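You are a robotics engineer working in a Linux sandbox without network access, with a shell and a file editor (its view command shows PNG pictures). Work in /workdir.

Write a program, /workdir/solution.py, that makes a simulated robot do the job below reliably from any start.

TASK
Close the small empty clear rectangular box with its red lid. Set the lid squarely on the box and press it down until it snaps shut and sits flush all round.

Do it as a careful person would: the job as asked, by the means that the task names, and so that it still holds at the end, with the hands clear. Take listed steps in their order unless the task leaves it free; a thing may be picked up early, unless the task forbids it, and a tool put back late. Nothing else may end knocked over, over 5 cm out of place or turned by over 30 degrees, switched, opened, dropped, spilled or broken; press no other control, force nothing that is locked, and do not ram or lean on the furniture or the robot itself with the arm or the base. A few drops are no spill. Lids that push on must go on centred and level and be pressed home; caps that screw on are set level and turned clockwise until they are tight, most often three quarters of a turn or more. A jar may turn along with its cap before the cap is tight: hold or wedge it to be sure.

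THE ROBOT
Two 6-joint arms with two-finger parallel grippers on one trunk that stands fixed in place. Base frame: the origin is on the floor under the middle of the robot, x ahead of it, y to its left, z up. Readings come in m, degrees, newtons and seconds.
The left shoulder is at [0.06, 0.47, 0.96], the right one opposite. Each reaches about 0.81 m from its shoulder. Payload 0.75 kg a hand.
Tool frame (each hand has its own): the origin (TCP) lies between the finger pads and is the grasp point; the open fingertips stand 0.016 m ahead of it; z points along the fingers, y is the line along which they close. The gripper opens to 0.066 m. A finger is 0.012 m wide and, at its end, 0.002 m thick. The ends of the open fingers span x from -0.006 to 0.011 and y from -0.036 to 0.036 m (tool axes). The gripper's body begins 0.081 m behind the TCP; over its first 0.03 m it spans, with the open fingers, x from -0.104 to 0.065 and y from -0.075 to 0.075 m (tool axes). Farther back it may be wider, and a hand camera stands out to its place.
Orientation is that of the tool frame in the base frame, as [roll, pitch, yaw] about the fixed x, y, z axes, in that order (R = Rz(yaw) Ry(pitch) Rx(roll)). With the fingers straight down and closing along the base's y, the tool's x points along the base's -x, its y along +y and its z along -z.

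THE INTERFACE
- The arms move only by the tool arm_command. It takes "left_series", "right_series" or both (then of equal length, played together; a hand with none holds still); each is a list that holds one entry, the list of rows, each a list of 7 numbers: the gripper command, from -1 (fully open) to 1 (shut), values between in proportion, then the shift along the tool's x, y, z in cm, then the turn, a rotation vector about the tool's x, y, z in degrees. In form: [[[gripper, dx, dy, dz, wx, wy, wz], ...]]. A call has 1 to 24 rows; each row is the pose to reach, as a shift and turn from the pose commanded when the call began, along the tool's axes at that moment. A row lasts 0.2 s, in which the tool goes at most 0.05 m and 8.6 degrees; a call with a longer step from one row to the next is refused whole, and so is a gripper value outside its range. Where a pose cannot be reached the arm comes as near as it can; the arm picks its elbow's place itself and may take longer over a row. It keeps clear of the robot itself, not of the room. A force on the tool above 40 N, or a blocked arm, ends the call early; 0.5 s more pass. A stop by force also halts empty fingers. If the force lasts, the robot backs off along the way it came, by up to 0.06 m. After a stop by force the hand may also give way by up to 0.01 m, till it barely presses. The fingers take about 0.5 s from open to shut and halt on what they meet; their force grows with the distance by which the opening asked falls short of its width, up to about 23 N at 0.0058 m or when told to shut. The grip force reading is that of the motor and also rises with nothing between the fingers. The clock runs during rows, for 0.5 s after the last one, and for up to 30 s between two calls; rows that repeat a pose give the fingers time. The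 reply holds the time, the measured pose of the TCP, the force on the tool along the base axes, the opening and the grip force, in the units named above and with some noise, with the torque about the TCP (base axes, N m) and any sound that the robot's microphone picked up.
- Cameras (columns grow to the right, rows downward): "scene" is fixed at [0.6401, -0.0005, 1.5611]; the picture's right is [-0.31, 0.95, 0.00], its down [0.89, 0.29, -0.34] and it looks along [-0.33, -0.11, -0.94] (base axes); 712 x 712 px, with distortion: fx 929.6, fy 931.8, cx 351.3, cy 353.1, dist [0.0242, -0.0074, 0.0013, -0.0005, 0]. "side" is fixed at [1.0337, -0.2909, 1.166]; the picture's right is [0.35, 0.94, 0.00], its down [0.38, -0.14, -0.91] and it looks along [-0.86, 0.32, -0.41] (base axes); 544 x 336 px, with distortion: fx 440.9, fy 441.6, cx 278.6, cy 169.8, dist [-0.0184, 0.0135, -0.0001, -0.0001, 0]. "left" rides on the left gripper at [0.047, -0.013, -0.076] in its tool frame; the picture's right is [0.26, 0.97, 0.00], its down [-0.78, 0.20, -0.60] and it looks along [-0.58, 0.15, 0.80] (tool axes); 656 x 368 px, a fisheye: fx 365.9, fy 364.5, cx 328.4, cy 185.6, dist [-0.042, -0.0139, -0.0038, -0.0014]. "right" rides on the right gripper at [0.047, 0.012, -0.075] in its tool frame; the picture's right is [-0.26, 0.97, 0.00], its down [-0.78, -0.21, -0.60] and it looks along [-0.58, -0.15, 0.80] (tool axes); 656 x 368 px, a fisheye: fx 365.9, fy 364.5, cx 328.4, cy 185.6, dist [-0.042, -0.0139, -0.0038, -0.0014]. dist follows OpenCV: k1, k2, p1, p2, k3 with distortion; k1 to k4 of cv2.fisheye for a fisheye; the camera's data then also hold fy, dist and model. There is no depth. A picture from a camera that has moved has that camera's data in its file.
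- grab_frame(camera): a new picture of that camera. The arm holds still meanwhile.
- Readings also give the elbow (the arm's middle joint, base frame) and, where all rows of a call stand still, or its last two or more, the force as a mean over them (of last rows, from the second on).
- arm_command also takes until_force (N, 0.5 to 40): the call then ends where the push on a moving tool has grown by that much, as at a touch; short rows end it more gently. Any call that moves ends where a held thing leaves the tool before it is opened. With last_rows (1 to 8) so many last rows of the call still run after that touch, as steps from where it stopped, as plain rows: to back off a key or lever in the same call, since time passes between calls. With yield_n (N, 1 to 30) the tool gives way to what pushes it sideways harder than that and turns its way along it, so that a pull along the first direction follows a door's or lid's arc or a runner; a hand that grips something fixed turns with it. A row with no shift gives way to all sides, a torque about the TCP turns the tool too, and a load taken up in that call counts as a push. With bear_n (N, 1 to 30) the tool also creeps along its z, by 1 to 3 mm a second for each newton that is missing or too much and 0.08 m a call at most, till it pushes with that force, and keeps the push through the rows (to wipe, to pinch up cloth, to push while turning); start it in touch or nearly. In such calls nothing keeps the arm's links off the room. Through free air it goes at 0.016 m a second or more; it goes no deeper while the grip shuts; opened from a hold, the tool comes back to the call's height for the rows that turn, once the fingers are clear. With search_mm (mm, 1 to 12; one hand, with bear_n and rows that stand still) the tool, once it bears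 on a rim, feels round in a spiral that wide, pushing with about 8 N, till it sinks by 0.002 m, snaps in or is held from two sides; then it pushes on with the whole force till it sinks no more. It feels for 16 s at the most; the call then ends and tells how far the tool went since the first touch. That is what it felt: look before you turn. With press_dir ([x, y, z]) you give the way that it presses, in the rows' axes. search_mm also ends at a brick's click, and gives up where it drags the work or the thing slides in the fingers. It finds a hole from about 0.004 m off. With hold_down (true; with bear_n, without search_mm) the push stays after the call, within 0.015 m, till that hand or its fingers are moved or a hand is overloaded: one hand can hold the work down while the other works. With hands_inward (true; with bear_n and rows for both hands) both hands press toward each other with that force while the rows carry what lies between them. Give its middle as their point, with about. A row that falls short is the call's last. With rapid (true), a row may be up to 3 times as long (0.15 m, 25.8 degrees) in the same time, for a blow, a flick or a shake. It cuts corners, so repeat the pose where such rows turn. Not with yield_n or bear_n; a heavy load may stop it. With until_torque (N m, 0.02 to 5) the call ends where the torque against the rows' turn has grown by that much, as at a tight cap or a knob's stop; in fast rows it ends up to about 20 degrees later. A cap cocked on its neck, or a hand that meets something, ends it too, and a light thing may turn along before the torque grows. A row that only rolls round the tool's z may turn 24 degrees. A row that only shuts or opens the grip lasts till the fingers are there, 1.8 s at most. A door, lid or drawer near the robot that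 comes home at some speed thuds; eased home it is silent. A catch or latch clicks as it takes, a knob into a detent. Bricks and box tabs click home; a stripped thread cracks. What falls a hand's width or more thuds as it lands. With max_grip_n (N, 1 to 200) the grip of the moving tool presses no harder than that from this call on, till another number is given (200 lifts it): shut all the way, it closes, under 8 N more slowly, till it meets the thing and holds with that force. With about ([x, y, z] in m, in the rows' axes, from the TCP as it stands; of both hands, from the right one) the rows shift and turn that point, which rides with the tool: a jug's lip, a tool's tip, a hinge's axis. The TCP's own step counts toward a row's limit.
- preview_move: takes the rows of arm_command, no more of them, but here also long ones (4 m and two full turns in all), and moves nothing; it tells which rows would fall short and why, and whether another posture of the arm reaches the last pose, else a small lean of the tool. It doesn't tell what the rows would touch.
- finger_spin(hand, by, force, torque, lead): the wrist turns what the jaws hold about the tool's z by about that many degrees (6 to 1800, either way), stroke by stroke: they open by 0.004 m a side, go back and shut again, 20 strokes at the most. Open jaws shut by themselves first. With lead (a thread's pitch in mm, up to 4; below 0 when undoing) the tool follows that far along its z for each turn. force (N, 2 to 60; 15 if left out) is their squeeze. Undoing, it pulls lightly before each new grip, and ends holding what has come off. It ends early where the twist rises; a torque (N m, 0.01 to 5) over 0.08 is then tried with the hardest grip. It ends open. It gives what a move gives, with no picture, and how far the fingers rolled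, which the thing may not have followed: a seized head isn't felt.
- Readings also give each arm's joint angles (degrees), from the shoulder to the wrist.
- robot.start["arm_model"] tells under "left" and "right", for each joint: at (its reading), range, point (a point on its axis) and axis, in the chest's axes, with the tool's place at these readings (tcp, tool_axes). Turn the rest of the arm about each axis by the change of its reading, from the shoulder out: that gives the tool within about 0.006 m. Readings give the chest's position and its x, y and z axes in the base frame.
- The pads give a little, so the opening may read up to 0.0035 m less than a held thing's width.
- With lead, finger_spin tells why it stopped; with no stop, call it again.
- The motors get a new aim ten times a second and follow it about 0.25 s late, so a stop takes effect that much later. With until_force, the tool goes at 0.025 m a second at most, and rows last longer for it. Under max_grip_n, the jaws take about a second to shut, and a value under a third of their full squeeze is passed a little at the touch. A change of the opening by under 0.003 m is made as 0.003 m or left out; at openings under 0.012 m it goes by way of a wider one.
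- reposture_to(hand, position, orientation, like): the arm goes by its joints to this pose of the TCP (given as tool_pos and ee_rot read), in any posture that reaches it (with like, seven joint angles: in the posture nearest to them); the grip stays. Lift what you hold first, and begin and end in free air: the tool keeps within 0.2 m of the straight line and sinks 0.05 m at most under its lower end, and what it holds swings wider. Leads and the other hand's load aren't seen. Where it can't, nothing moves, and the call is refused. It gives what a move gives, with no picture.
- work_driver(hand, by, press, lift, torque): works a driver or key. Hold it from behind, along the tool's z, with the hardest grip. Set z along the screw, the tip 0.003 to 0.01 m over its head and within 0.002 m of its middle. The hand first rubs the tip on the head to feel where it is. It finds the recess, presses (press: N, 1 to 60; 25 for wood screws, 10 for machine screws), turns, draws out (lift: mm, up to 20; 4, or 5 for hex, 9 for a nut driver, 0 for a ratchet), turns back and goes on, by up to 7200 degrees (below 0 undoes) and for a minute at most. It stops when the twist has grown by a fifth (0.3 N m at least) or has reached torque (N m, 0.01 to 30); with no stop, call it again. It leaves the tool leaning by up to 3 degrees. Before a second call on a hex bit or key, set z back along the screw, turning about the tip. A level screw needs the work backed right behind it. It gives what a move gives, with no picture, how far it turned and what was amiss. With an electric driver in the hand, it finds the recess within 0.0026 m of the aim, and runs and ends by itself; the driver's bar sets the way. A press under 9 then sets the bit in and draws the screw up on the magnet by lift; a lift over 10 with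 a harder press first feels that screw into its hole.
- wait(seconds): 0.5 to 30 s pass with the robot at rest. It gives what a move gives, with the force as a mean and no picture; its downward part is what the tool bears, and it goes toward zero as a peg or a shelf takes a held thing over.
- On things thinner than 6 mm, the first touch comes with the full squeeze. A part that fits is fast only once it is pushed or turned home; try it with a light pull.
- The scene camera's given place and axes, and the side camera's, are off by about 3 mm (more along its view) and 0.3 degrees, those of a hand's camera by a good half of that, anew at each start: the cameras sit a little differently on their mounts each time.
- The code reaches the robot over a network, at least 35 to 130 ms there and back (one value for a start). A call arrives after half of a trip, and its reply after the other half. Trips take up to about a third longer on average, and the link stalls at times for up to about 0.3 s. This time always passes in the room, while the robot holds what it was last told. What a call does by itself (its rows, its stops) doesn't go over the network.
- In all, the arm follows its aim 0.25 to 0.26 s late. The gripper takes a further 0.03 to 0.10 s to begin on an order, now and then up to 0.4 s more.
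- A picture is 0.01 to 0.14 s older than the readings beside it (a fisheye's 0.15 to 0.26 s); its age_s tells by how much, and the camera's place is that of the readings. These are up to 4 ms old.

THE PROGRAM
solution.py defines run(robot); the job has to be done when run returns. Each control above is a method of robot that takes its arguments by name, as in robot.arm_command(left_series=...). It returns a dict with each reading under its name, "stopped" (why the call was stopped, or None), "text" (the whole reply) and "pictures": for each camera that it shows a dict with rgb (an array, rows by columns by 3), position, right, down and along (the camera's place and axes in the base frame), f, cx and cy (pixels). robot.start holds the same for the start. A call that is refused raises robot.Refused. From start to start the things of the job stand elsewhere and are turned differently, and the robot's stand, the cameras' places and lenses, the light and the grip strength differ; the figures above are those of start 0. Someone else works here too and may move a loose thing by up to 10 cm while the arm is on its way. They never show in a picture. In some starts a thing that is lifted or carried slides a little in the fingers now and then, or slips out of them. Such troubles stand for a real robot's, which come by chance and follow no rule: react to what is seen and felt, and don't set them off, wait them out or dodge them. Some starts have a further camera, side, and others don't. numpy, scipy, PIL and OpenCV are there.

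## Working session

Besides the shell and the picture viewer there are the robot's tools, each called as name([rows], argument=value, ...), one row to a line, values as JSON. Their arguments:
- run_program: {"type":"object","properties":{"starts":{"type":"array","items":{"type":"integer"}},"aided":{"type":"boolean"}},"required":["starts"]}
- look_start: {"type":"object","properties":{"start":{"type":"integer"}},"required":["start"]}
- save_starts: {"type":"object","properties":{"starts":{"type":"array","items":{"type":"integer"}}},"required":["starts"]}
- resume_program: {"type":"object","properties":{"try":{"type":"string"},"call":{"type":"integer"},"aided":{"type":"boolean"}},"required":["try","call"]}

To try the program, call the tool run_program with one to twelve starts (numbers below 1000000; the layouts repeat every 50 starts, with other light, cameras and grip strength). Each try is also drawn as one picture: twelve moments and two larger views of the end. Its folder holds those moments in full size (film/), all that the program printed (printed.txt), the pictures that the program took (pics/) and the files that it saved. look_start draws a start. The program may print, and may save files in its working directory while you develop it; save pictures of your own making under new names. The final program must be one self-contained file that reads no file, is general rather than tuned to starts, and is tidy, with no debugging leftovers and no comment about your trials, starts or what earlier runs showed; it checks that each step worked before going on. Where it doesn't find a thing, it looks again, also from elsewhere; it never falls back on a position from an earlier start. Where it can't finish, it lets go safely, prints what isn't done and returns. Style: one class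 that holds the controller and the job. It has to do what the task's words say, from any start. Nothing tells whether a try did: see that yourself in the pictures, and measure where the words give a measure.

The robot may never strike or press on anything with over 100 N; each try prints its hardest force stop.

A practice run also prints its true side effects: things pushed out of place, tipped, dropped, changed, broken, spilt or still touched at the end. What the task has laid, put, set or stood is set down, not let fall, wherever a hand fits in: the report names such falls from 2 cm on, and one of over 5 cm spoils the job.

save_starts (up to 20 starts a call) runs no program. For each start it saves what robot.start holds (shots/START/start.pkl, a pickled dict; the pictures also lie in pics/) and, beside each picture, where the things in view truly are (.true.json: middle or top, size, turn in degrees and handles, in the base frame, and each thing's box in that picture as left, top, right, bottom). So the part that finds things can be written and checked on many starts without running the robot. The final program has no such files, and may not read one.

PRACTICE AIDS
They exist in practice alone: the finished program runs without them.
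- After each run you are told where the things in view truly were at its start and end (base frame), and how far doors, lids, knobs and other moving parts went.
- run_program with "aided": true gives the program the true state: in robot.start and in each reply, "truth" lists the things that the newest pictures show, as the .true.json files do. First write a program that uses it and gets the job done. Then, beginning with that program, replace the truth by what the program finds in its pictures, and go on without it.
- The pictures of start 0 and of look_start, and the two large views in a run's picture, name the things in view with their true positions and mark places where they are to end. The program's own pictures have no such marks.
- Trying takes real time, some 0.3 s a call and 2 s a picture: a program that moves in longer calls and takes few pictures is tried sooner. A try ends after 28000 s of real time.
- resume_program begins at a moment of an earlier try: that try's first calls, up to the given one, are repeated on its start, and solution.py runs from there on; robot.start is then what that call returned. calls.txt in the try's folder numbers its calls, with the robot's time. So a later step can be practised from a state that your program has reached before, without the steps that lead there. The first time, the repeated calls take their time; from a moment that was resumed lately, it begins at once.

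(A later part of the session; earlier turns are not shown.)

```bash
cd /workdir && sed -n 330,680p core.py
```

```text
        yield self.look("scene")
        for arm in self.free_arms():
            for outward in (0.24, 0.06):
                self.travel(arm, pose((0.27, outward * np.sign(arm.points[1, 1]), 1.04)) @ self.DOWN)
                yield self.look(arm.name)
            self.park(arm)

    @staticmethod
    def make_view(picture):
        axes = Rotation.from_matrix(np.transpose([picture["right"], picture["down"], picture["along"]]))
        rgb = cv2.GaussianBlur(np.asarray(picture["rgb"], np.float32), (0, 0), 0.6)
        red, green, blue = cv2.split(rgb)
        off_hue = np.maximum(abs(green - blue) - 0.15 * (red - green), 0)  # Orange and pink are not the lid's red.
        return SimpleNamespace(
            pose=pose(picture["position"], axes.as_rotvec(degrees=True)), rgb=rgb,
            clear=np.pad(np.ones(np.array(red.shape) - 10, bool), 5),
            red=np.maximum(red - green - 2 * off_hue, 0) / (red + green + 25), blue=np.log(blue + 20), light=rgb.max(2),
            focal=np.array([picture["f"], picture.get("fy", picture["f"])]), centre=np.array([picture["cx"], picture["cy"]]),
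            dist=np.array(picture.get("dist", np.zeros(5)), float), fisheye=picture.get("model") == "fisheye")

    @staticmethod
    def project(view, points):
        x, y, z = np.moveaxis(apply(inv(view.pose), points), -1, 0)
        d = view.dist
        if view.fisheye:
            radius = np.hypot(x, y) + 1e-12
            angle = np.minimum(np.arctan2(radius, z), 1.3)
            gain = angle * np.polyval([*d[::-1], 1], angle ** 2) / radius
            u, v = x * gain, y * gain
        else:
            x, y = np.clip([x, y] / np.maximum(z, 1e-3), -1, 1)
            square = x * x + y * y
            gain = np.polyval([d[4], d[1], d[0], 1], square) + 2 * (d[2] * y + d[3] * x)
            u, v = x * gain + d[3] * square, y * gain + d[2] * square
        return np.stack([u, v], -1) * view.focal + view.centre

    @staticmethod
    def sample(image, pixels):
        return cv2.remap(image, pixels.astype(np.float32), None, cv2.INTER_LINEAR, borderMode=cv2.BORDER_REPLICATE)

    @staticmethod
    def in_picture(view, pixels):
        columns, rows = np.moveaxis(np.clip(pixels, 0, np.array(view.clear.shape[::-1]) - 1).astype(int), -1, 0)
        return view.clear[rows, columns]

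    # ---- Outlines: points as seen from an eye in the thing's frame, and the directions across them ----

    def make_lid(self):
        layers = [(0, 0)] + [(0.0035 * (1 - np.cos(a)), self.LID_HEIGHT - 0.0039 * (1 - np.sin(a)))
                             for a in np.radians([0, 30, 60, 90])]
        body = [ring(*(np.array(self.LID) - inset * np.array([2, 2, 1])), z, 0.004)[0] for inset, z in layers]
        end, side = self.LID[0] / 2, self.TAB_WIDTH / 2
        tab = np.array(list(itertools.product((end - 0.002, end), (-side, side), (-self.TAB_DROP, 0.012))))
        return [np.vstack(body), tab, tab * [-1, 1, 1]]

    def lid_outline(self, eye):
        ahead = -unit(eye)
        right = unit(np.cross(ahead, [0.3, 0.5, 0.81]))

        def flat(points):
            return (points - eye) @ np.c_[right, np.cross(ahead, right)] / ((points - eye) @ ahead)[:, None]

        hulls = [ConvexHull(flat(part)) for part in self.lid_parts]
        points, normals = [], []
        for part, hull, spacing in zip(self.lid_parts, hulls, (0.004, 0.002, 0.002)):
            corners = part[hull.vertices]
            sides = np.roll(corners, -1, 0) - corners
            lengths = norm(np.cross(sides, unit(corners - eye)), axis=1)
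            runs = np.r_[0, np.cumsum(lengths)]
            marks = np.arange(spacing / 2, runs[-1], spacing)
            k = np.searchsorted(runs, marks) - 1
            point = corners[k] + sides[k] * ((marks - runs[k]) / lengths[k])[:, None]
            normal = unit(np.cross(sides[k], point - eye))
            normal *= np.sign(np.sum(normal * (point - part.mean(0)), 1))[:, None]
            beside = np.c_[flat(point + 0.0005 * normal), np.ones(len(point))]
            free = np.all([(beside @ other.equations.T).max(1) > 0 for other in hulls], 0)
            points.append(point[free])
            normals.append(normal[free])
        return np.vstack(points), np.vstack(normals)

    def box_outline(self, eye):
        points, out = ring(*self.RIM, self.RIM_HEIGHT, 0.003)
        return points, unit(np.cross(np.cross([0, 0, 1], out), points - eye))

    def finger_outline(self, eye):
        points, normals = [], []
        for side in (1, -1):
            front, rear = (corner + [0, 0.033 * side, 0] for corner in (self.TIP_FRONT, self.TIP_REAR))
            for start, edge in ((front, [-0.0036, 0, -0.02]), (front, rear - front), (rear, [0.0047, 0.0064 * side, -0.02])):
                normal = unit(np.cross(edge, start - eye))
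                normal *= np.sign(normal @ (start - (front + rear) / 2 + [0, 0, 0.01]))
                points.append(start + np.outer(np.linspace(0.15, 0.85, 8), edge))
                normals.append(np.tile(normal, (8, 1)))
        return np.vstack(points), np.vstack(normals)

    # ---- Edge finders: read(image, d) gives the picture d pixels across each outline point ----

    @staticmethod
    def peak(scores, offsets):
        k = np.clip(scores.argmax(1), 1, len(offsets) - 2)
        before, best, after = (scores[np.arange(len(k)), k + i] for i in (-1, 0, 1))
        fine = np.clip(0.5 * (after - before) / np.maximum(2 * best - before - after, 1e-6), -1, 1)
        return offsets[k] + fine * (offsets[1] - offsets[0]), best

    def red_edges(self, view, read, offsets, scale, normals):
        inner, inside, outside, outer = (read(view.lid, offsets + d) for d in (-3, -2, 2, 3))
        scores = (inside - outside) * (inner > 0.13) * (outer < 0.16) * (1 - 0.3 * abs(offsets) / offsets[-1])
        rough, found = offsets[scores.argmax(1)], scores.max(1) > 0.06
        colours = read(view.rgb, rough[:, None] + np.arange(-3, 3.1, 0.5))
        lid, beyond = colours[:, :2].mean(1, keepdims=True), colours[:, -2:].mean(1, keepdims=True)
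        cover = np.sum((colours - beyond) * (lid - beyond), 2) / (np.sum((lid - beyond) ** 2, 2) + 1e-6)
        if found.any() and not view.fisheye:  # Something far darker than the lid may be an arm in front of it.
            found &= (beyond.max((1, 2)) > 0.4 * np.median(lid[found, 0, 0])) | (offsets[-1] < 6)
        return rough + (np.clip(cover, -0.1, 1.1).sum(1) - 6.5) / 2, found

    def bead_edges(self, view, read, offsets, scale, normals):
        half = 1000 * (np.interp(abs(normals[:, 2]), (0, 1), self.BEAD) * scale)[:, None]
        blur = np.clip(0.3 * half, 1, 1.5)
        falls = [read(view.blue, offsets + side * (half - blur)) - read(view.blue, offsets + side * (half + blur))
                 for side in (1, -1)]
        offset, best = self.peak(np.sqrt(np.prod(np.clip(falls, 0, 0.12) + 0.01, 0)), offsets)
        return offset, best > 0.03

    def dark_edges(self, view, read, offsets, scale, normals):
        deep, inside, outside = (read(view.light, offsets + d) for d in (-4, -1.5, 1.5))
        darkest = inside.min(1, keepdims=True)
        offset, best = self.peak((outside - inside) / (darkest + 20) * np.minimum(1, (darkest + 40) / (deep + 1)), offsets)
        return offset, best > 0.25

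    # ---- Finding things ----

    def fit(self, view, guess, outline, edges, reaches, slack):
        """Pull an outline onto the edges within so many pixels of it.

        slack is how far off the guess may be, as (mm, degrees) or for all six freedoms. Returns the pose,
        its information matrix and the share of the outline that lies on edges.
        """
        place, prior = guess, np.diag(np.repeat(slack, 6 // len(slack)) ** -2.0)
        for reach in reaches:
            points, normals = outline(apply(inv(place), view.pose[:3, 3]))
            points, normals = apply(place, points), normals @ place[:3, :3].T
            pixels = self.project(view, points)
            across = self.project(view, points + normals / 1000) - pixels
            scale = norm(across, axis=1) + 1e-9
            across /= scale[:, None]

            def read(image, distance):
                return self.sample(image, pixels[:, None] + across[:, None] * distance[..., None])

            offset, found = edges(view, read, np.arange(-reach, reach + 0.1, 0.5), scale, normals)
            found &= self.in_picture(view, pixels + across * offset[:, None])
            jacobian = np.c_[normals, np.radians(1000 * np.cross(points - place[:3, 3], normals))] * scale[:, None]
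            step, spread = np.zeros(6), max(0.4, reach / 5)
            for patience in (4, 2, 1, 1):
                weights = found / (spread ** 2 + ((offset - jacobian @ step) / patience) ** 2) / 1.5
                information = jacobian.T @ (jacobian * weights[:, None])
                step = np.linalg.solve(information + prior, jacobian.T @ (weights * offset) + prior @ between(place, guess))
            place = moved(place, step)
        visible = max(self.in_picture(view, pixels).sum(), len(pixels) * (0.6 if view.fisheye else 1))
        share = np.sum(found & (abs(offset - jacobian @ step) < 1)) / visible
        return SimpleNamespace(pose=place, information=information, share=share)

    def fit_lid(self, view, guesses, reach=25, slack=(20, 10)):
        reaches = [r for r in (40, 25, 15, 8, 5) if r <= reach] + [3, 3]
        view.lid = view.red
        fits = [self.fit(view, guess, self.lid_outline, self.red_edges, reaches, slack) for guess in guesses]
        best = max(fits, key=lambda fit: fit.share)
        if best.share < 0.9 and view.fisheye:
            view.lid = self.lid_colour(view, best.pose)
            fits += [self.fit(view, guess, self.lid_outline, self.red_edges, reaches, slack) for guess in (best.pose, guesses[0])]
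        return max(fits, key=lambda fit: fit.share)

    def search(self, view, image, shape, height, band):
        """Scored places for a level rounded rectangle that is bright in the image, or has a bright band for a rim."""
        cell, margin = 0.002, 45
        x, y = np.meshgrid(np.arange(0.1, 0.85, cell), np.arange(-0.5, 0.5, cell), indexing="ij")
        pixels = self.project(view, np.stack([x, y, np.full_like(x, height)], -1))
        plan, seen = self.sample(cv2.GaussianBlur(image, (0, 0), 0.8), pixels), self.in_picture(view, pixels)
        falls = []
        for angle in np.arange(24) * np.pi / 12:
            shift = np.float32([[1, 0, -2.5 * np.sin(angle)], [0, 1, -2.5 * np.cos(angle)]])
            beside = cv2.warpAffine(plan, shift, plan.shape[::-1], borderMode=cv2.BORDER_REPLICATE)
            falls.append(np.tanh((plan - beside) / 0.05) * seen)
        if band:
            falls = [0.35 * a + 0.15 * b + 0.5 * np.minimum(a, b) for a, b in zip(falls, falls[12:] + falls[:12])]
        points, out = ring(*shape, 0, 0.007)
        rows, columns = np.array(plan.shape) - 2 * margin
        found = []
        for yaw in range(0, 180, 3):
            turn = pose(turn=(0, 0, yaw))
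            cells = np.round(apply(turn, points)[:, :2] / cell).astype(int) + margin
            ways = np.round((np.arctan2(out[:, 1], out[:, 0]) + np.radians(yaw)) * 12 / np.pi).astype(int) % 24
            scores = sum(falls[way][i:i + rows, j:j + columns] for (i, j), way in zip(cells, ways)) / len(points)
            at = tuple(np.array(np.unravel_index(scores.argmax(), scores.shape)) + margin)
            found.append((scores.max(), pose((x[at], y[at], height)) @ turn))
        return sorted(found, key=itemgetter(0), reverse=True)

    def find_lid(self, view):
        heights = np.arange(0.66, 0.87, 0.03) if self.table is None else self.table + np.array([0.02, 0.045, 0.07])
        shape, image = np.array(self.LID) - [0.005, 0.005, 0.0025], np.clip(view.red, 0.12, 0.3)
        _, place = max((self.search(view, image, shape, height, False)[0] for height in heights), key=itemgetter(0))
        place = raised(place, -self.LID_HEIGHT / 2)
        leans = [pose(turn=turn) for turn in ((0, 0, 0), (25, 0, 0), (-25, 0, 0), (0, 20, 0), (0, -20, 0))]
        level = leaning = None
        for _ in range(3):
            level = self.fit_lid(view, [level.pose if level else place], 15, (30, 30, 30, 0.3, 0.3, 10))
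            leaning = self.fit_lid(view, [leaning.pose] if leaning else [place @ lean for lean in leans], 15, (30, 15))
        lid = level if level.share > leaning.share - 0.04 else leaning
        return lid.pose if lid.share > 0.55 and heights[0] - 0.04 < lid.pose[2, 3] < heights[-1] + 0.02 else None

    def find_box(self, view):
        slack, seat = (15, 5) if view.fisheye else (10, 10, 6, 0.1, 0.1, 5), self.table + self.SEAT_HEIGHT
        options = []
        for score, place in self.search(view, view.blue, self.RIM, seat + self.RIM_HEIGHT, True)[:8]:
            box = self.fit(view, raised(place, -self.RIM_HEIGHT), self.box_outline, self.bead_edges, (8, 5, 3, 3), slack)
            options.append((score + box.share, box.pose))
        score, box = max(options, key=itemgetter(0))
        return levelled(box, seat) if score > 1.08 else None

    def correct(self, arm, supposed, seen):
        """Put the tool's pose right, as far as a fit tells where a thing that rides with it truly is."""
        tool, lever = self.tool(arm), np.eye(6)
        lever[:3, 3:] = np.radians(1000 * np.cross(np.eye(3), supposed[:3, 3] - tool[:3, 3])).T
        weight, prior = lever.T @ seen.information / 4, np.diag(np.array([20, 20, 6, 0.5, 0.5, 6]) ** -2)
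        step = np.linalg.solve(weight @ lever + prior, weight @ between(supposed, seen.pose))
        self.calibrate(arm, moved(tool, step))

    # ---- Planning ----

    def grasp(self, pitch, depth=0.0):
        """The tool's pose in the frame of a lid that it holds by the tab at -x.

        With no depth the fingertips end just above the tab's lower edge. Their front edges touch the
        skirt, and their front corners reach in under it, the farther the more the fingers lean.
        """
        turn = pose(turn=(0, -pitch, 0)) @ self.DOWN
        front, rear = apply(turn, [self.TIP_FRONT, self.TIP_REAR])
        below = min(0.006, self.TAB_DROP - (front[2] - rear[2])) + depth
        return pose((0.0002 * pitch - self.LID[0] / 2, 0, -below) - front) @ turn

    def hover(self, ahead, height, lean=LEAN):
        """The lid's pose in the box's frame, with the held end so far ahead of its place and above it."""
        end = self.LID[0] / 2
        return pose((ahead - end, 0, height), (0, -lean, 0)) @ pose((end, 0, 0))

    def carried(self, lid, lean=LEAN):
        return levelled(lid, self.box[2, 3] + 0.07) @ pose(turn=(0, -lean, 0))

    def strain(self, arm, tools):
        """How awkward a series of tool poses is for an arm; infinite if it cannot follow them."""
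        worst, angles = 0, None
        for tool in tools:
            angles = self.inverse(arm, tool, angles)
            ahead, above = apply(tool, self.LENS)[::2] - self.PLATFORM
            room = ahead + max(above, 0)
            if angles is None or angles[4] < 6 or angles[2] < 35 or room < 0:
                return np.inf
            excess = [(64 - angles[2]) / 11, (22 - angles[4]) / 7, (0.025 - room) / 0.012,
                      *(20 - (arm.limits[:, 1] - angles)) / 8, *(20 - (angles - arm.limits[:, 0])) / 8]
            setbacks = sum(norm(between(tool, place) * [1, 1, 0.5, 15, 15, 15]) < 60 for place in arm.setbacks)
            worst = max(worst, np.sum(np.maximum(excess, 0) ** 2) + 2 * setbacks)
        return worst

    def bumps(self, tool):
        """Whether the open hand at this pose would meet the table or the box."""
        hand = apply(tool, self.HAND)
        in_box = np.all(abs(apply(inv(self.box), hand)) < [self.RIM[0] / 2, self.RIM[1] / 2 + 0.01, self.SEAT_HEIGHT], 1)
        return hand[:, 2].min() < self.table - 0.008 or (in_box & (hand[:, 2] < self.box[2, 3] + 0.01)).any()

    def leg(self, arm, grasp, start, *ends):
        """The strain of carrying the lid from one pose to others."""
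        first, step = self.carried(start), between(self.carried(start), self.carried(ends[0]))
        way = [*ends, *(moved(first, step * part) for part in (1, 0.66, 0.33, 0)), start]
        return self.strain(arm, [lid @ grasp for lid in way]) + (step[5] / 150) ** 2

    def plan(self, arm, grasp, lid, limit=np.inf):
        """The cheapest way to the box with this hold: (cost, next pose of the lid, taker, taker's pitch)."""
        seats, hook = (self.box, self.box @ self.ABOUT_FACE), self.hover(-0.008, 0.007)
        best = min(((self.leg(arm, grasp, lid, seat, seat @ hook), seat, None, None) for seat in seats), key=itemgetter(0))
        other = self.arms[arm is self.arms[0]]
        places = [lid[:3, 3] + part * (self.box - lid)[:3, 3] for part in (0.45, 0.9)] + [self.MIDDLE]
        for place, heading, lean in itertools.product(places, range(0, 360, 20), (self.LEAN, 0)):
            if min(best[0], limit) < self.HAND_OVER_COST:
                break
            meeting = self.carried(pose(place, (0, 0, heading)), lean)
            first = self.HAND_OVER_COST + self.leg(arm, grasp, lid, meeting)
            for seat, pitch in itertools.product(seats, self.PITCHES):
                cost = first + self.pitch_cost(pitch)
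                if cost < min(best[0], limit):
                    cost += self.leg(other, self.grasp(pitch), meeting @ self.ABOUT_FACE, seat, seat @ hook)
                    best = min(best, (cost, meeting, other, pitch), key=itemgetter(0))
        return best

    @staticmethod
    def pitch_cost(pitch):
        return ((pitch - 23) / 7) ** 2

    def plan_pick(self):
        """The cheapest pick: (cost, arm, the lid's pose with the tab to take at -x, the fingers' pitch)."""
        best = (np.inf, None, None, None)
        for pitch, arm, lid in itertools.product(self.PITCHES, self.arms, (self.lid, self.lid @ self.ABOUT_FACE)):
            grasp = self.grasp(pitch)
            tools = [lid @ pose((-back, 0, up)) @ grasp for back, up in ((0, 0), (0.015, 0.025), (pitch / 750, 0.07))]
            cost = self.strain(arm, tools) + self.pitch_cost(pitch) + 20 * any(map(self.bumps, tools))
            if cost < best[0]:
                cost += self.plan(arm, grasp, lid, best[0] - cost)[0]
                best = min(best, (cost, arm, lid, pitch), key=itemgetter(0))
        return best

    def free_place(self, arm):
        """Where the held lid can be laid: where it was found, across the box or, failing these, right below."""
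        lid, spot = self.tool(arm) @ arm.held, pose((0.01, 0, 0)) @ self.spot
        across = [self.box @ pose((0, 0, self.RIM_HEIGHT + self.BEAD[1]), (0, 0, angle)) for angle in (60, 90, 120)]
        taken = np.all(abs(apply(inv(self.box) @ spot, self.lid_parts[0])[:, :2]) < np.array(self.RIM[:2]) / 2, 1).any()
        over_box = norm((lid - self.box)[:2, 3]) < 0.09
        options = [(50, levelled(lid, (across[0] if over_box else spot)[2, 3]))]
        for extra, place in [(100 * taken, spot)] + [(5, place) for place in across]:
            for end in (place, place @ self.ABOUT_FACE):
                options.append((extra + self.leg(arm, inv(arm.held), lid, end), end))
        return min(options, key=itemgetter(0))[1]

    def plan_touch(self, point):
        """The handier arm, and its pose with the shut fingertips at a point."""
        options = []
        for arm in self.free_arms():
            reach = point - arm.points[1]
            turn = pose(turn=(0, 0, np.degrees(np.arctan2(reach[1], reach[0])))) @ pose(turn=(0, -20, 0)) @ self.DOWN
            tool = pose(point) @ turn @ pose(-self.TIP_REAR)
            options.append((self.strain(arm, [tool]), arm, tool))
        return min(options, key=itemgetter(0))[1:]

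    # ---- Sighting ----

    def survey(self):
        """With the arms out of the way, find the lid, and the box unless the lid covers it."""
        self.park_arms()
        for_lid, for_box = itertools.tee(self.views())
        self.lid = next((lid for lid in map(self.find_lid, for_lid) if lid is not None), None)
        if self.lid is None:
            raise RuntimeError("the lid is not to be seen")
        if self.table is None:
            self.table, self.spot = self.lid[2, 3] - self.TAB_DROP, levelled(self.lid, self.lid[2, 3])
        lies_flat = self.lid[2, 3] < self.table + 0.022 and tilt(self.lid) < 7
        if lies_flat:
            self.lid = levelled(self.lid, self.spot[2, 3])
        self.placed = (self.placed or self.snapped) and self.lies_on_box()
        if not self.placed:
            views = for_box if lies_flat or self.box is None else [next(for_box)]
            self.box = next((box for box in map(self.find_box, views) if box is not None), self.box)
        if self.box is None:
            raise RuntimeError("the box is not to be seen")
```

```bash
cd /workdir && sed -n '680,$p' core.py; cat dev.py; cat show.sh part.sh edlib.py
```

```text
            raise RuntimeError("the box is not to be seen")
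        self.park_arms()

    def lies_on_box(self):
        error = min((between(seat, self.lid) for seat in (self.box, self.box @ self.ABOUT_FACE)), key=lambda e: abs(e[5]))
        return norm(error[:2]) < 14 and abs(error[2]) < 14 and norm(error[3:]) < 8

    def sight_lid(self, arm, lid, wide=False):
        """Look at the lid from a hand, and correct that hand by it."""
        shifts = itertools.product((0, -0.03, 0.03), repeat=2) if wide else [(0, 0)]
        seen = self.fit_lid(self.look(arm.name), [lid @ pose((x, y, 0)) for x, y in shifts], 40 if wide else 25)
        error = between(seen.pose, lid)
        allowance = min(1 + 0.3 * self.troubles, 2) if wide else 0.8
        if seen.share < 0.35 or norm(error[:3]) > 24 * allowance or norm(error[3:]) > 9 * allowance:
            raise RuntimeError("the lid is not where it was")
        self.calibrate(arm, lid @ inv(seen.pose) @ self.tool(arm))

    def sight_held(self, arm):
        """Measure how the lid lies in the fingers; returns the picture."""
        view, tool = self.look(arm.name), self.tool(arm)
        seen = self.fit_lid(view, [tool @ arm.held], 5, (1.5, 1.5))
        if seen.share < 0.55:
            pivots = [pose(self.TIP_FRONT, (0, -sag, 0)) @ pose(-self.TIP_FRONT) for sag in (0, -4, 4, 8, 14, 20)]
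            slid = self.fit_lid(view, [tool @ pivot @ arm.held for pivot in pivots], 15, (4, 4))
            seen = max(seen, slid, key=lambda fit: fit.share)
        if not self.holds_tab(arm) or seen.share < 0.25:
            raise RuntimeError("the lid is not firmly in the fingers")
        arm.held = inv(tool) @ seen.pose
        return view

    def sight_carried(self, arm):
        """Correct a hand by where the scene camera sees the lid that it holds."""
        view, lid = self.look("scene"), self.tool(arm) @ arm.held
        shifts = itertools.product((0, -0.03, 0.03), repeat=2)
        seen = self.fit_lid(view, [lid @ pose((x, y, 0)) for x, y in shifts], 25, (15, 3))
        if seen.share > 0.35:
            self.correct(arm, lid, seen)

    def sight_box(self, arm, seat, wide=False):
        """Look at the rim behind the fingertips and correct the hand by it. Returns the seat, or None."""
        view = self.sight_held(arm)
        camera = view.pose[:3, 3]
        horizon = np.cross(*(apply(self.tool(arm), self.TIP_REAR + np.outer((1, -1), (0, 0.025, 0))) - camera))
        fits = []
        for x, y in itertools.product((0, -0.009, 0.009) if wide else (0,), repeat=2):
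            guess = seat @ pose((x, y, 0))

            def outline(eye):
                points, normals = self.box_outline(eye)
                points_here = apply(guess, points)
                clear = ((points_here - camera) @ horizon > 0) & self.in_picture(view, self.project(view, points_here))
                return points[clear], normals[clear]

            if len(outline(apply(inv(guess), camera))[0]) > 15:
                slack = (8, 2.5) if wide else (4, 1)
                fits.append(self.fit(view, guess, outline, self.bead_edges, (15, 10, 6, 4, 3), slack))
        seen = max(fits, key=lambda fit: fit.share, default=None)
        if seen is None or seen.share < 0.62:
            return None
        seat = levelled(seen.pose, seat[2, 3])
        self.calibrate(arm, seat @ inv(seen.pose) @ self.tool(arm))
        return seat

    # ---- The job ----

    def take(self, arm, lid, pitch, depth, push):
        """Close in on a tab by sight, feel forward for the skirt and pinch the tab."""
        grasp = self.grasp(pitch, depth)

        def station(back, up):
            return lid @ pose((-back, 0, up)) @ grasp

        arm.grip = self.OPEN
        arm.setbacks.append(station(0, 0))
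        self.travel(arm, station(pitch / 750, 0.07))
        self.sight_lid(arm, lid, wide=True)
        self.settle(arm, station(0.015, 0.025), 4, 15)
        self.sight_lid(arm, lid)
        for allowance in (2, 2.5, 3.5):
            self.set_grip(arm, self.AJAR)
            self.settle(arm, station(0.011, 0.006), 2)
            self.sight_lid(arm, lid)
            self.settle(arm, station(0.007, 0.0035), 1.2, 4, tries=3)
            self.move(arm, station(0.002 - push, 0.003), 3)
            self.move(arm, station(-push, 0), 3)
            self.set_grip(arm, self.SHUT)
            arm.held = inv(grasp)
            with suppress(RuntimeError):
                self.sight_held(arm)
                short = 1000 * apply(grasp - inv(arm.held), self.TIP_FRONT)
                if short[0] < allowance and short[2] > -allowance - 1000 * depth:
                    arm.setbacks.pop()
                    self.holder, self.hitches = arm, 0
                    return
                lid = self.tool(arm) @ arm.held
            push += 0.001
        raise RuntimeError("the fingers get too little of the tab")

    def pull_box(self):
        """With shut fingers inside it, draw the box a little toward where both hands reach well."""
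        middle = apply(inv(self.box), self.MIDDLE)[:2]
        axis = abs(middle).argmax()
        pull = self.box[:3, axis] * np.sign(middle[axis]) * (self.RIM[axis] / 2 + 0.02)
        arm, tool = self.plan_touch(apply(self.box, (0, 0, -0.02)))
        self.pulls += 1
        self.travel(arm, pose(0.06 * unit(tool[:3, 0] * [1, 1, 0]) + [0, 0, 0.12]) @ tool)
        seen = self.find_box(self.look(arm.name))
        if seen is not None:
            tool = pose((seen - self.box)[:3, 3]) @ tool
        arm.grip = self.SHUT
        self.move(arm, raised(tool, 0.06), 15)
        self.settle(arm, tool, 4)
        self.move(arm, pose(pull) @ tool, 6)
        self.move(arm, pose(0.7 * pull) @ tool, 6)
        self.move(arm, raised(self.tool(arm), 0.06), 10)
        arm.grip = self.OPEN
        self.park(arm)

    def pick(self):
        cost, arm, lid, pitch = self.plan_pick()
        on_table = self.lid[2, 3] < self.table + 0.022
        if cost > 15 and on_table and self.pulls < 2:
            self.pull_box()
        elif cost == np.inf:
            raise RuntimeError("no hand can bring the lid to the box")
        else:
            self.take(arm, lid, pitch, *((0, 0.003) if on_table else (0.001, 0.002)))
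            self.move(arm, raised(self.tool(arm), 0.015), 5, learn=True)

    def carry(self, arm, goal):
        """Bring the lid to a pose by way of the carrying height, with looks at the hold on the way."""
        start = self.carried(self.tool(arm) @ arm.held)
        step = between(start, goal)
        count = int(max(norm(step[:3]) / 130, norm(step[3:]) / 50)) + 1
        for part in np.linspace(0, 1, count + 1):
            self.move(arm, moved(start, step * part), 15, arm.held)
            self.sight_held(arm)
        self.sight_carried(arm)
        self.settle(arm, goal, 3, about=arm.held)

    def hand_over(self, giver, meeting, taker, pitch):
        self.carry(giver, meeting)
        self.take(taker, self.tool(giver) @ giver.held @ self.ABOUT_FACE, pitch, 0.001, 0.0015)
        self.let_go(giver)
        self.park(giver)

    def let_go(self, arm):
        """Open the fingers and draw them back from under the lid's skirt."""
        arm.held = None
        if self.holder is arm:
            self.holder = None
        self.set_grip(arm, self.OPEN)
        tool = self.tool(arm)
        self.move(arm, pose(0.02 * unit(tool[:3, 0] * [1, 1, 0]) + [0, 0, 0.015]) @ tool, 8)

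    def lay_down(self, arm):
        place = self.free_place(arm)
        for goal in (self.carried(self.tool(arm) @ arm.held), self.carried(place), raised(place, 0.002)):
            self.move(arm, goal, 10, arm.held)
        self.let_go(arm)

    def find_box_again(self, arm, pull=False):
        """Look for the box with the lid held out of the way; if asked, the free hand draws it nearer first."""
        self.move(arm, self.aloft(arm, self.tool(arm)), 15)
        self.swing(arm, 28)
        try:
            if pull:
                self.pull_box()
            box = next((box for box in map(self.find_box, self.views()) if box is not None), None)
            self.park_arms()
        finally:
            self.swing(arm, -28)
        if box is None:
            raise RuntimeError("the box is not to be seen")
        self.box_stayed = min(norm(between(self.box, seat)) for seat in (box, box @ self.ABOUT_FACE)) < 4
        self.box = box

    def put(self, arm, seat):
        """Line the lid up over the box, hook its held end over the rim, lower its far end and let go.

        The fingertips reach in under the skirt, so they have to pass the rim from behind.
        """
        end = pose((-self.LID[0] / 2, 0, 0))

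        def settle(ahead, height, tolerance, stride):
            self.settle(arm, seat @ self.hover(ahead, height) @ end, tolerance, stride, arm.held @ end, 3)

        lead = 0.0012 * (tilt(arm.held) - 152)  # The more upright the hand, the more of the rim the tab hides.
        self.carry(arm, seat @ self.hover(lead - 0.012, 0.056))
        for first in (True, False):
            seen = self.sight_box(arm, seat, wide=first)
            if seen is not None:
                seat = self.box = seen
            elif not self.box_stayed:
                return self.find_box_again(arm)
            if first:
                settle(lead, 0.04, 3, 10)
        settle(-0.008, 0.023, 2, 6)
        settle(-0.008, 0.007, 2.5, 4)
        self.placed, self.box_stayed = True, False
        self.move(arm, seat @ self.hover(0.004, 0.002), 3, arm.held)
        for waggle in (0, 2.5, -2.5, 0):  # A far end that has come down on the rim slips into place.
            self.move(arm, seat @ self.hover(0.003, 0.002, -2) @ end @ pose(turn=(0, 0, waggle)), 6, arm.held @ end)
        return self.let_go(arm)

    def deliver(self, arm):
        self.sight_held(arm)
        cost, goal, taker, pitch = self.plan(arm, inv(arm.held), self.tool(arm) @ arm.held)
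        if cost > 20 and self.pulls < 2:
            self.find_box_again(arm, pull=True)
        elif cost == np.inf:
            self.lay_down(arm)
        else:
            arm.setbacks.append(goal @ inv(arm.held))
            if taker:
                self.hand_over(arm, goal, taker, pitch)
            else:
                self.put(arm, goal)
            arm.setbacks.pop()

    def press(self):
        """Press on the middle of the lid, harder step by step, until it snaps."""
        self.lid, self.placed = levelled(self.lid, self.box[2, 3]), False
        arm, tool = self.plan_touch(apply(self.lid, (0, 0, self.LID_FLOOR)))
        self.travel(arm, pose(0.06 * unit(tool[:3, 0] * [1, 1, 0]) + [0, 0, 0.07]) @ tool)
        self.sight_lid(arm, self.lid, wide=True)
        arm.grip = self.SHUT
        self.settle(arm, raised(tool, 0.025), 5, 15)
        self.settle(arm, raised(tool, 0.008), 2, tries=2)
        lean = np.zeros(6)
        for depth in np.arange(0.002, 0.07, 0.004):
            aim = moved(raised(tool, -depth), lean)
            self.move(arm, aim)
            if self.snapped or self.reading[arm.name + "_wrist_force"][2] > 35:
                break
            lean[:2] = 0.7 * between(self.tool(arm), aim)[:2]  # The loaded arm bends outward and would drag the box.
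        self.move(arm, raised(tool, 0.03), 10)
        arm.grip = self.OPEN
        if not self.snapped:
            arm.setbacks.append(tool)
            raise RuntimeError("the lid does not snap")

    def recover(self, for_good=False):
        """Free the hands after a trouble. A hand that still has the lid keeps it for another try or two."""
        if self.holder and (self.placed or not self.holds_tab(self.holder)):
            self.holder = None
        for arm in self.free_arms():
            with suppress(RuntimeError):
                if arm.grip != self.OPEN:
                    self.let_go(arm)
            with suppress(RuntimeError):
                self.park(arm)
        self.hitches += 1
        if self.holder and (for_good or self.hitches > 3):
            with suppress(RuntimeError):
                self.lay_down(self.holder)
                self.park_arms()

    def work(self):
        """Do the next step. Returns whether the box is shut and the hands are clear."""
        if self.holder:
            self.deliver(self.holder)
            return False
        self.survey()
        if self.snapped:
            return True
        if self.placed:
            self.press()
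        else:
            self.pick()
        return False

    def run(self):
        for _ in range(40):
            try:
                if self.work():
                    print("The box is shut." if self.placed else "The lid snapped, but is not seen to sit flush.")
                    return
            except RuntimeError as trouble:
                print("Trouble:", trouble)
                self.troubles += 1
                if self.troubles > 10:
                    break
                self.recover()
        self.recover(for_good=True)
        print("Not done: the lid has not snapped onto the box.")


def run(robot):
    BoxCloser(robot).run()
from core import *
import core, pickle, time, traceback
np.set_printoptions(precision=4,suppress=True,linewidth=200)
r1=lambda a:np.round(a,1)
def desc(T): return f"{np.round(T[:3,3],4)} rpy {r1(Rotation.from_matrix(T[:3,:3]).as_euler('xyz',degrees=True))}"
class Proxy:
    def __init__(s,robot): s._r=robot; s.n=0; s.truth=robot.start.get('truth')
    def __getattr__(s,k):
        a=getattr(s._r,k)
        if not callable(a) or k=='Refused': return a
        def f(**kw):
            s.n+=1; r=a(**kw)
            if r.get('truth'): s.truth=r['truth']
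            for l in r['text'].split('\n'):
                if k=='arm_command' and not l.startswith(('stops so far','time_s','left_','right_','chest','left joints','right joints')) and l.strip(): print('   !!',s.n,l)
            return r
        return f
class Dev(BoxCloser):
    def __init__(s,robot): s.rec=[]; s.boxfits=[]; super().__init__(Proxy(robot))
    def tr(s):
        o=''
        for t in s.robot.truth or []:
            if t['name'] in ('lid','sample box'): o+=f" {t['name'][-3:]} {t['centre']} {t['yaw']} t{t['tilt']}"
        return o
    def look(s,cam):
        s.cam=cam; v=super().look(cam); v.name=cam; v.n=s.robot.n
        s.rec.append(dict(n=v.n,fits=[],clear=np.packbits(v.clear),gap=s.reading.get(cam+'_finger_gap'),tools={a.name:s.tool(a) for a in s.arms},read={a.name:s.read_pose(a) for a in s.arms},cam=cam,pose=v.pose,box=s.box,lid=s.lid,truth=s.robot.truth,held={a.name:s.tool(a)@a.held for a in s.arms if a.held is not None},stage=[f.name for f in traceback.extract_stack()[-4:-1]]))
        pickle.dump(s.rec,open('rec.pkl','wb')); return v
    def fit_lid(s,view,guesses,*a,**k):
        f=super().fit_lid(view,guesses,*a,**k); s.rec[-1]['fits'].append((guesses,a,f.pose,f.share)); pickle.dump(s.rec,open('rec.pkl','wb'))
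        print(f'  [{view.n}] lid {view.name} share {f.share:.2f}',desc(f.pose),'d',r1(between(guesses[0],f.pose)),s.tr()); return f
    def find_box(s,view):
        b=super().find_box(view); print('  box',None if b is None else desc(b)); return b
    def follow(s,arm,postures,learn=False):
        try: super().follow(arm,postures,learn)
        finally:
            e=between(s.forward(arm,postures[-1])[0],s.read_pose(arm))
            print(f'    {s.robot.n} {arm.name[0]} err',r1(e),'q',np.round(s.joints(arm)),'F',s.reading[arm.name+'_wrist_force'],'gap',s.reading[arm.name+'_finger_gap'],'lag',np.round(arm.lag[:,:3].T.ravel(),2),s.tr() if not learn else '')
    def calibrate(s,arm,tool):
        super().calibrate(arm,tool); print('     cal',arm.name,r1(arm.offsets),'rest',r1(between(np.eye(4),arm.bias)))
    def plan_pick(s):
        t=time.time(); r=super().plan_pick(); print('  plan',round(r[0],1),*((r[1].name,desc(r[2]),r[3]) if r[1] else ()),round(time.time()-t,1),'s'); return r
    def fit(s,view,guess,outline,edges,*a):
        f=super().fit(view,guess,outline,edges,*a)
        if edges==s.bead_edges and s.cam!='scene': s.boxfits.append(f)
        return f
    def sight_box(s,arm,seat,wide=False):
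        s.boxfits=[]; r=super().sight_box(arm,seat,wide); s.rec[-1].update(seat=seat,tool=s.tool(arm),lidheld=s.tool(arm)@arm.held,wide=wide); pickle.dump(s.rec,open('rec.pkl','wb'))
        if s.boxfits:
            f=max(s.boxfits,key=lambda f:f.share); rel=inv(f.pose)@s.tool(arm)@arm.held
            t={t['name']:t for t in s.robot.truth or []}; tr=''
            if 'lid' in t and 'sample box' in t:
                R=levelled(f.pose,0)[:3,:3]; tr=f"true {r1(1000*R.T@(np.array(t['lid']['centre'])-t['sample box']['centre']-[0,0,0.0305]))} yaw {(t['lid']['yaw']-t['sample box']['yaw']+90)%180-90} tilt {t['lid']['tilt']}"
            print('  BOXFIT',arm.name,'wide' if wide else 'near',f'share {f.share:.2f} d',r1(between(seat,f.pose)),'rel',r1(between(np.eye(4),rel)),tr)
        return r
    def sight_held(s,arm):
        try: return super().sight_held(arm)
        finally:
            g=inv(arm.held); print('  held: tip front',r1(1000*apply(g,s.TIP_FRONT)),'rot',r1(between(s.DOWN,g)[3:]),'gap',s.reading[arm.name+'_finger_gap'])
for name in ('survey','pick','take','carry','hand_over','let_go','put','press','recover','lay_down','find_box_again','deliver','pull_box','take_aside'):
    if hasattr(BoxCloser,name):
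        def w(name):
            def f(s,*a,**k):
                print('==',name,'call',s.robot.n,'t',s.reading['time_s'],*[x.name if isinstance(x,SimpleNamespace) else desc(x) if isinstance(x,np.ndarray) and x.shape==(4,4) else x for x in a]); return getattr(BoxCloser,name)(s,*a,**k)
            return f
        setattr(Dev,name,w(name))
#!/bin/bash
# brief log of runs
for r in "$@"; do echo "#### $r"; grep -E '^==|BOXFIT|Trouble|CRASH|Error|!!|The box|Not done|The lid|plan ' $r/printed.txt | grep -vE '^== (deliver|carry|let_go|pick)' | cut -c1-200; done
#!/bin/bash
grep -v '^$' $1/printed.txt | sed -e 's/lag \[[^]]*\]//' -e 's/gap 0.0[0-9]* //' | awk -v a="$2" -v b="$3" '$0~a{p=1} p{print} $0~b{if(p)exit}' | cut -c1-${4:-220}
s=open('core.py').read()
def rep(a,b):
    global s
    assert s.count(a)==1,(s.count(a),a); s=s.replace(a,b)
def block(start,end,new):
    global s
    i=s.index(start); j=s.index(end,i); s=s[:i]+new+s[j:]
def save(): open('core.py','w').write(s)
```

```bash
cd /workdir && ls runs | tail -20; ./show.sh runs/024_start17; ls runs/024_start17 runs/024_start17/pics | head -100
```

```text
019_start13
019_start4
020_start0
020_start14
020_start2
020_start3
020_start7
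020_start9
021_start0
021_start17
021_start19
021_start28
021_start3
021_start6
024_start14
024_start17
024_start19
024_start25
024_start28
024_start7
#### runs/024_start17
== survey call 0 t 0.0
  plan 8.7 right [ 0.526  -0.1804  0.7263] rpy [ 0.  0. 45.] 18 9.3 s
== take call 3 t 6.4 right [ 0.526  -0.1804  0.7263] rpy [ 0.  0. 45.] 18 0 0.003
Trouble: the lid is not where it was
== recover call 6 t 21.6
== survey call 8 t 26.6
  plan 9.3 right [ 0.5259 -0.1805  0.7263] rpy [ 0.   0.  45.1] 22 6.8 s
== take call 9 t 26.6 right [ 0.5259 -0.1805  0.7263] rpy [ 0.   0.  45.1] 22 0 0.003
== put call 28 t 58.9 right [0.366  0.0925 0.7683] rpy [  0.    0.  125.2]
   !! 33 stopped in row 11 (right hand): the held thing left the tool; the commanded pose is now the measured one
Trouble: the right arm was stopped: stopped in row 11 (right hand): the held thing left the tool; the commanded pose is now the measured one
== recover call 33 t 69.2
== survey call 37 t 79.2
  plan 26.7 right [ 0.4374 -0.0145  0.7613] rpy [ 11.9 -25.1  86.9] 26 5.6 s
== take call 38 t 79.2 right [ 0.4374 -0.0145  0.7613] rpy [ 11.9 -25.1  86.9] 26 0.001 0.002
Trouble: the lid is not where it was
== recover call 41 t 94.0
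== survey call 43 t 101.8
  plan 28.6 right [ 0.4374 -0.0145  0.7615] rpy [ 11.9 -25.2  86.9] 18 8.8 s
== take call 44 t 101.8 right [ 0.4374 -0.0145  0.7615] rpy [ 11.9 -25.2  86.9] 18 0.001 0.002
   !! 61 stopped in row 3 (right hand): the held thing left the tool; the commanded pose is now the measured one
Trouble: the right arm was stopped: stopped in row 3 (right hand): the held thing left the tool; the commanded pose is now the measured one
== recover call 61 t 138.3
== survey call 65 t 149.0
  plan 10.4 right [0.442  0.0028 0.7619] rpy [ 11.3 -19.5  99.7] 22 13.1 s
== take call 66 t 149.0 right [0.442  0.0028 0.7619] rpy [ 11.3 -19.5  99.7] 22 0.001 0.002
   !! 88 stopped in row 1 (right hand): the force on the tool passed its limit at 56 N (the readings are from after the stop); the commanded pose is now the measured one
Trouble: the right arm was stopped: stopped in row 1 (right hand): the force on the tool passed its limit at 56 N (the readings are from after the stop); the commanded pose is now the measured one
== recover call 88 t 196.2
== survey call 92 t 206.9
  plan 6.7 left [0.4522 0.0228 0.7619] rpy [-13.4  17.  -65. ] 14 7.5 s
== take call 93 t 206.9 left [0.4522 0.0228 0.7619] rpy [-13.4  17.  -65. ] 14 0.001 0.002
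== put call 111 t 239.4 left [0.3651 0.0941 0.7683] rpy [  0.    0.  -54.5]
   !! 112 stopped in row 11 (left hand): the held thing left the tool; the commanded pose is now the measured one
Trouble: the left arm was stopped: stopped in row 11 (left hand): the held thing left the tool; the commanded pose is now the measured one
== recover call 112 t 244.1
== survey call 116 t 254.0
  plan 11.7 left [0.4663 0.0581 0.7567] rpy [-40.7   0.4 -75. ] 14 6.5 s
== take call 117 t 254.0 left [0.4663 0.0581 0.7567] rpy [-40.7   0.4 -75. ] 14 0.001 0.002
   !! 124 stopped in row 2 (left hand): the force on the tool passed its limit at 40 N (the readings are from after the stop); the commanded pose is now the measured one
Trouble: the left arm was stopped: stopped in row 2 (left hand): the force on the tool passed its limit at 40 N (the readings are from after the stop); the commanded pose is now the measured one
== recover call 124 t 273.9
== survey call 126 t 279.6
  plan 13.8 left [0.4663 0.0582 0.7566] rpy [-40.7   0.4 -75. ] 14 6.7 s
== take call 127 t 279.6 left [0.4663 0.0582 0.7566] rpy [-40.7   0.4 -75. ] 14 0.001 0.002
   !! 129 stopped in row 5 (left hand): the force on the tool passed its limit at 40 N (the readings are from after the stop); the commanded pose is now the measured one
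Trouble: the left arm was stopped: stopped in row 5 (left hand): the force on the tool passed its limit at 40 N (the readings are from after the stop); the commanded pose is now the measured one
== recover call 129 t 292.9
== survey call 131 t 298.0
  plan 14.3 left [0.4663 0.0582 0.7565] rpy [-40.7   0.3 -75.1] 26 6.6 s
== take call 132 t 298.0 left [0.4663 0.0582 0.7565] rpy [-40.7   0.3 -75.1] 26 0.001 0.002
   !! 134 stopped in row 4 (left hand): the force on the tool passed its limit at 42 N (the readings are from after the stop); the commanded pose is now the measured one
Trouble: the left arm was stopped: stopped in row 4 (left hand): the force on the tool passed its limit at 42 N (the readings are from after the stop); the commanded pose is now the measured one
== recover call 134 t 311.0
== survey call 136 t 316.2
  plan 16.8 left [0.4663 0.0582 0.7567] rpy [-40.6   0.3 -75. ] 18 6.9 s
== take call 137 t 316.2 left [0.4663 0.0582 0.7567] rpy [-40.6   0.3 -75. ] 18 0.001 0.002
   !! 139 stopped in row 4 (left hand): the force on the tool passed its limit at 40 N (the readings are from after the stop); the commanded pose is now the measured one
Trouble: the left arm was stopped: stopped in row 4 (left hand): the force on the tool passed its limit at 40 N (the readings are from after the stop); the commanded pose is now the measured one
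== recover call 139 t 329.6
== survey call 141 t 334.7
  plan 17.9 left [0.4663 0.0582 0.7565] rpy [-40.7   0.4 -75.1] 14 5.2 s
== take call 142 t 334.7 left [0.4663 0.0582 0.7565] rpy [-40.7   0.4 -75.1] 14 0.001 0.002
   !! 144 stopped in row 5 (left hand): the force on the tool passed its limit at 40 N (the readings are from after the stop); the commanded pose is now the measured one
Trouble: the left arm was stopped: stopped in row 5 (left hand): the force on the tool passed its limit at 40 N (the readings are from after the stop); the commanded pose is now the measured one
== recover call 144 t 346.5
Not done: the lid has not snapped onto the box.
runs/024_start17:
calls.txt
film
film.png
pics
printed.txt
rec.pkl
solution.py

runs/024_start17/pics:
000_left.json
000_left.png
000_right.json
000_right.png
000_scene.json
000_scene.png
000_side.json
000_side.png
004_scene.json
004_scene.png
008_right.json
008_right.png
012_scene.json
012_scene.png
016_right.json
016_right.png
018_right.json
018_right.png
024_right.json
024_right.png
033_right.json
033_right.png
035_right.json
035_right.png
038_right.json
038_right.png
040_right.json
040_right.png
048_scene.json
048_scene.png
052_right.json
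052_right.png
057_scene.json
057_scene.png
061_right.json
061_right.png
064_right.json
064_right.png
070_right.json
070_right.png
084_scene.json
084_scene.png
088_right.json
088_right.png
092_right.json
092_right.png
100_right.json
100_right.png
108_right.json
108_right.png
115_scene.json
115_scene.png
119_left.json
119_left.png
121_left.json
121_left.png
126_left.json
126_left.png
133_left.json
133_left.png
135_left.json
135_left.png
142_scene.json
142_scene.png
146_left.json
146_left.png
153_scene.json
153_scene.png
159_scene.json
159_scene.png
165_scene.json
165_scene.png
171_scene.json
171_scene.png
```

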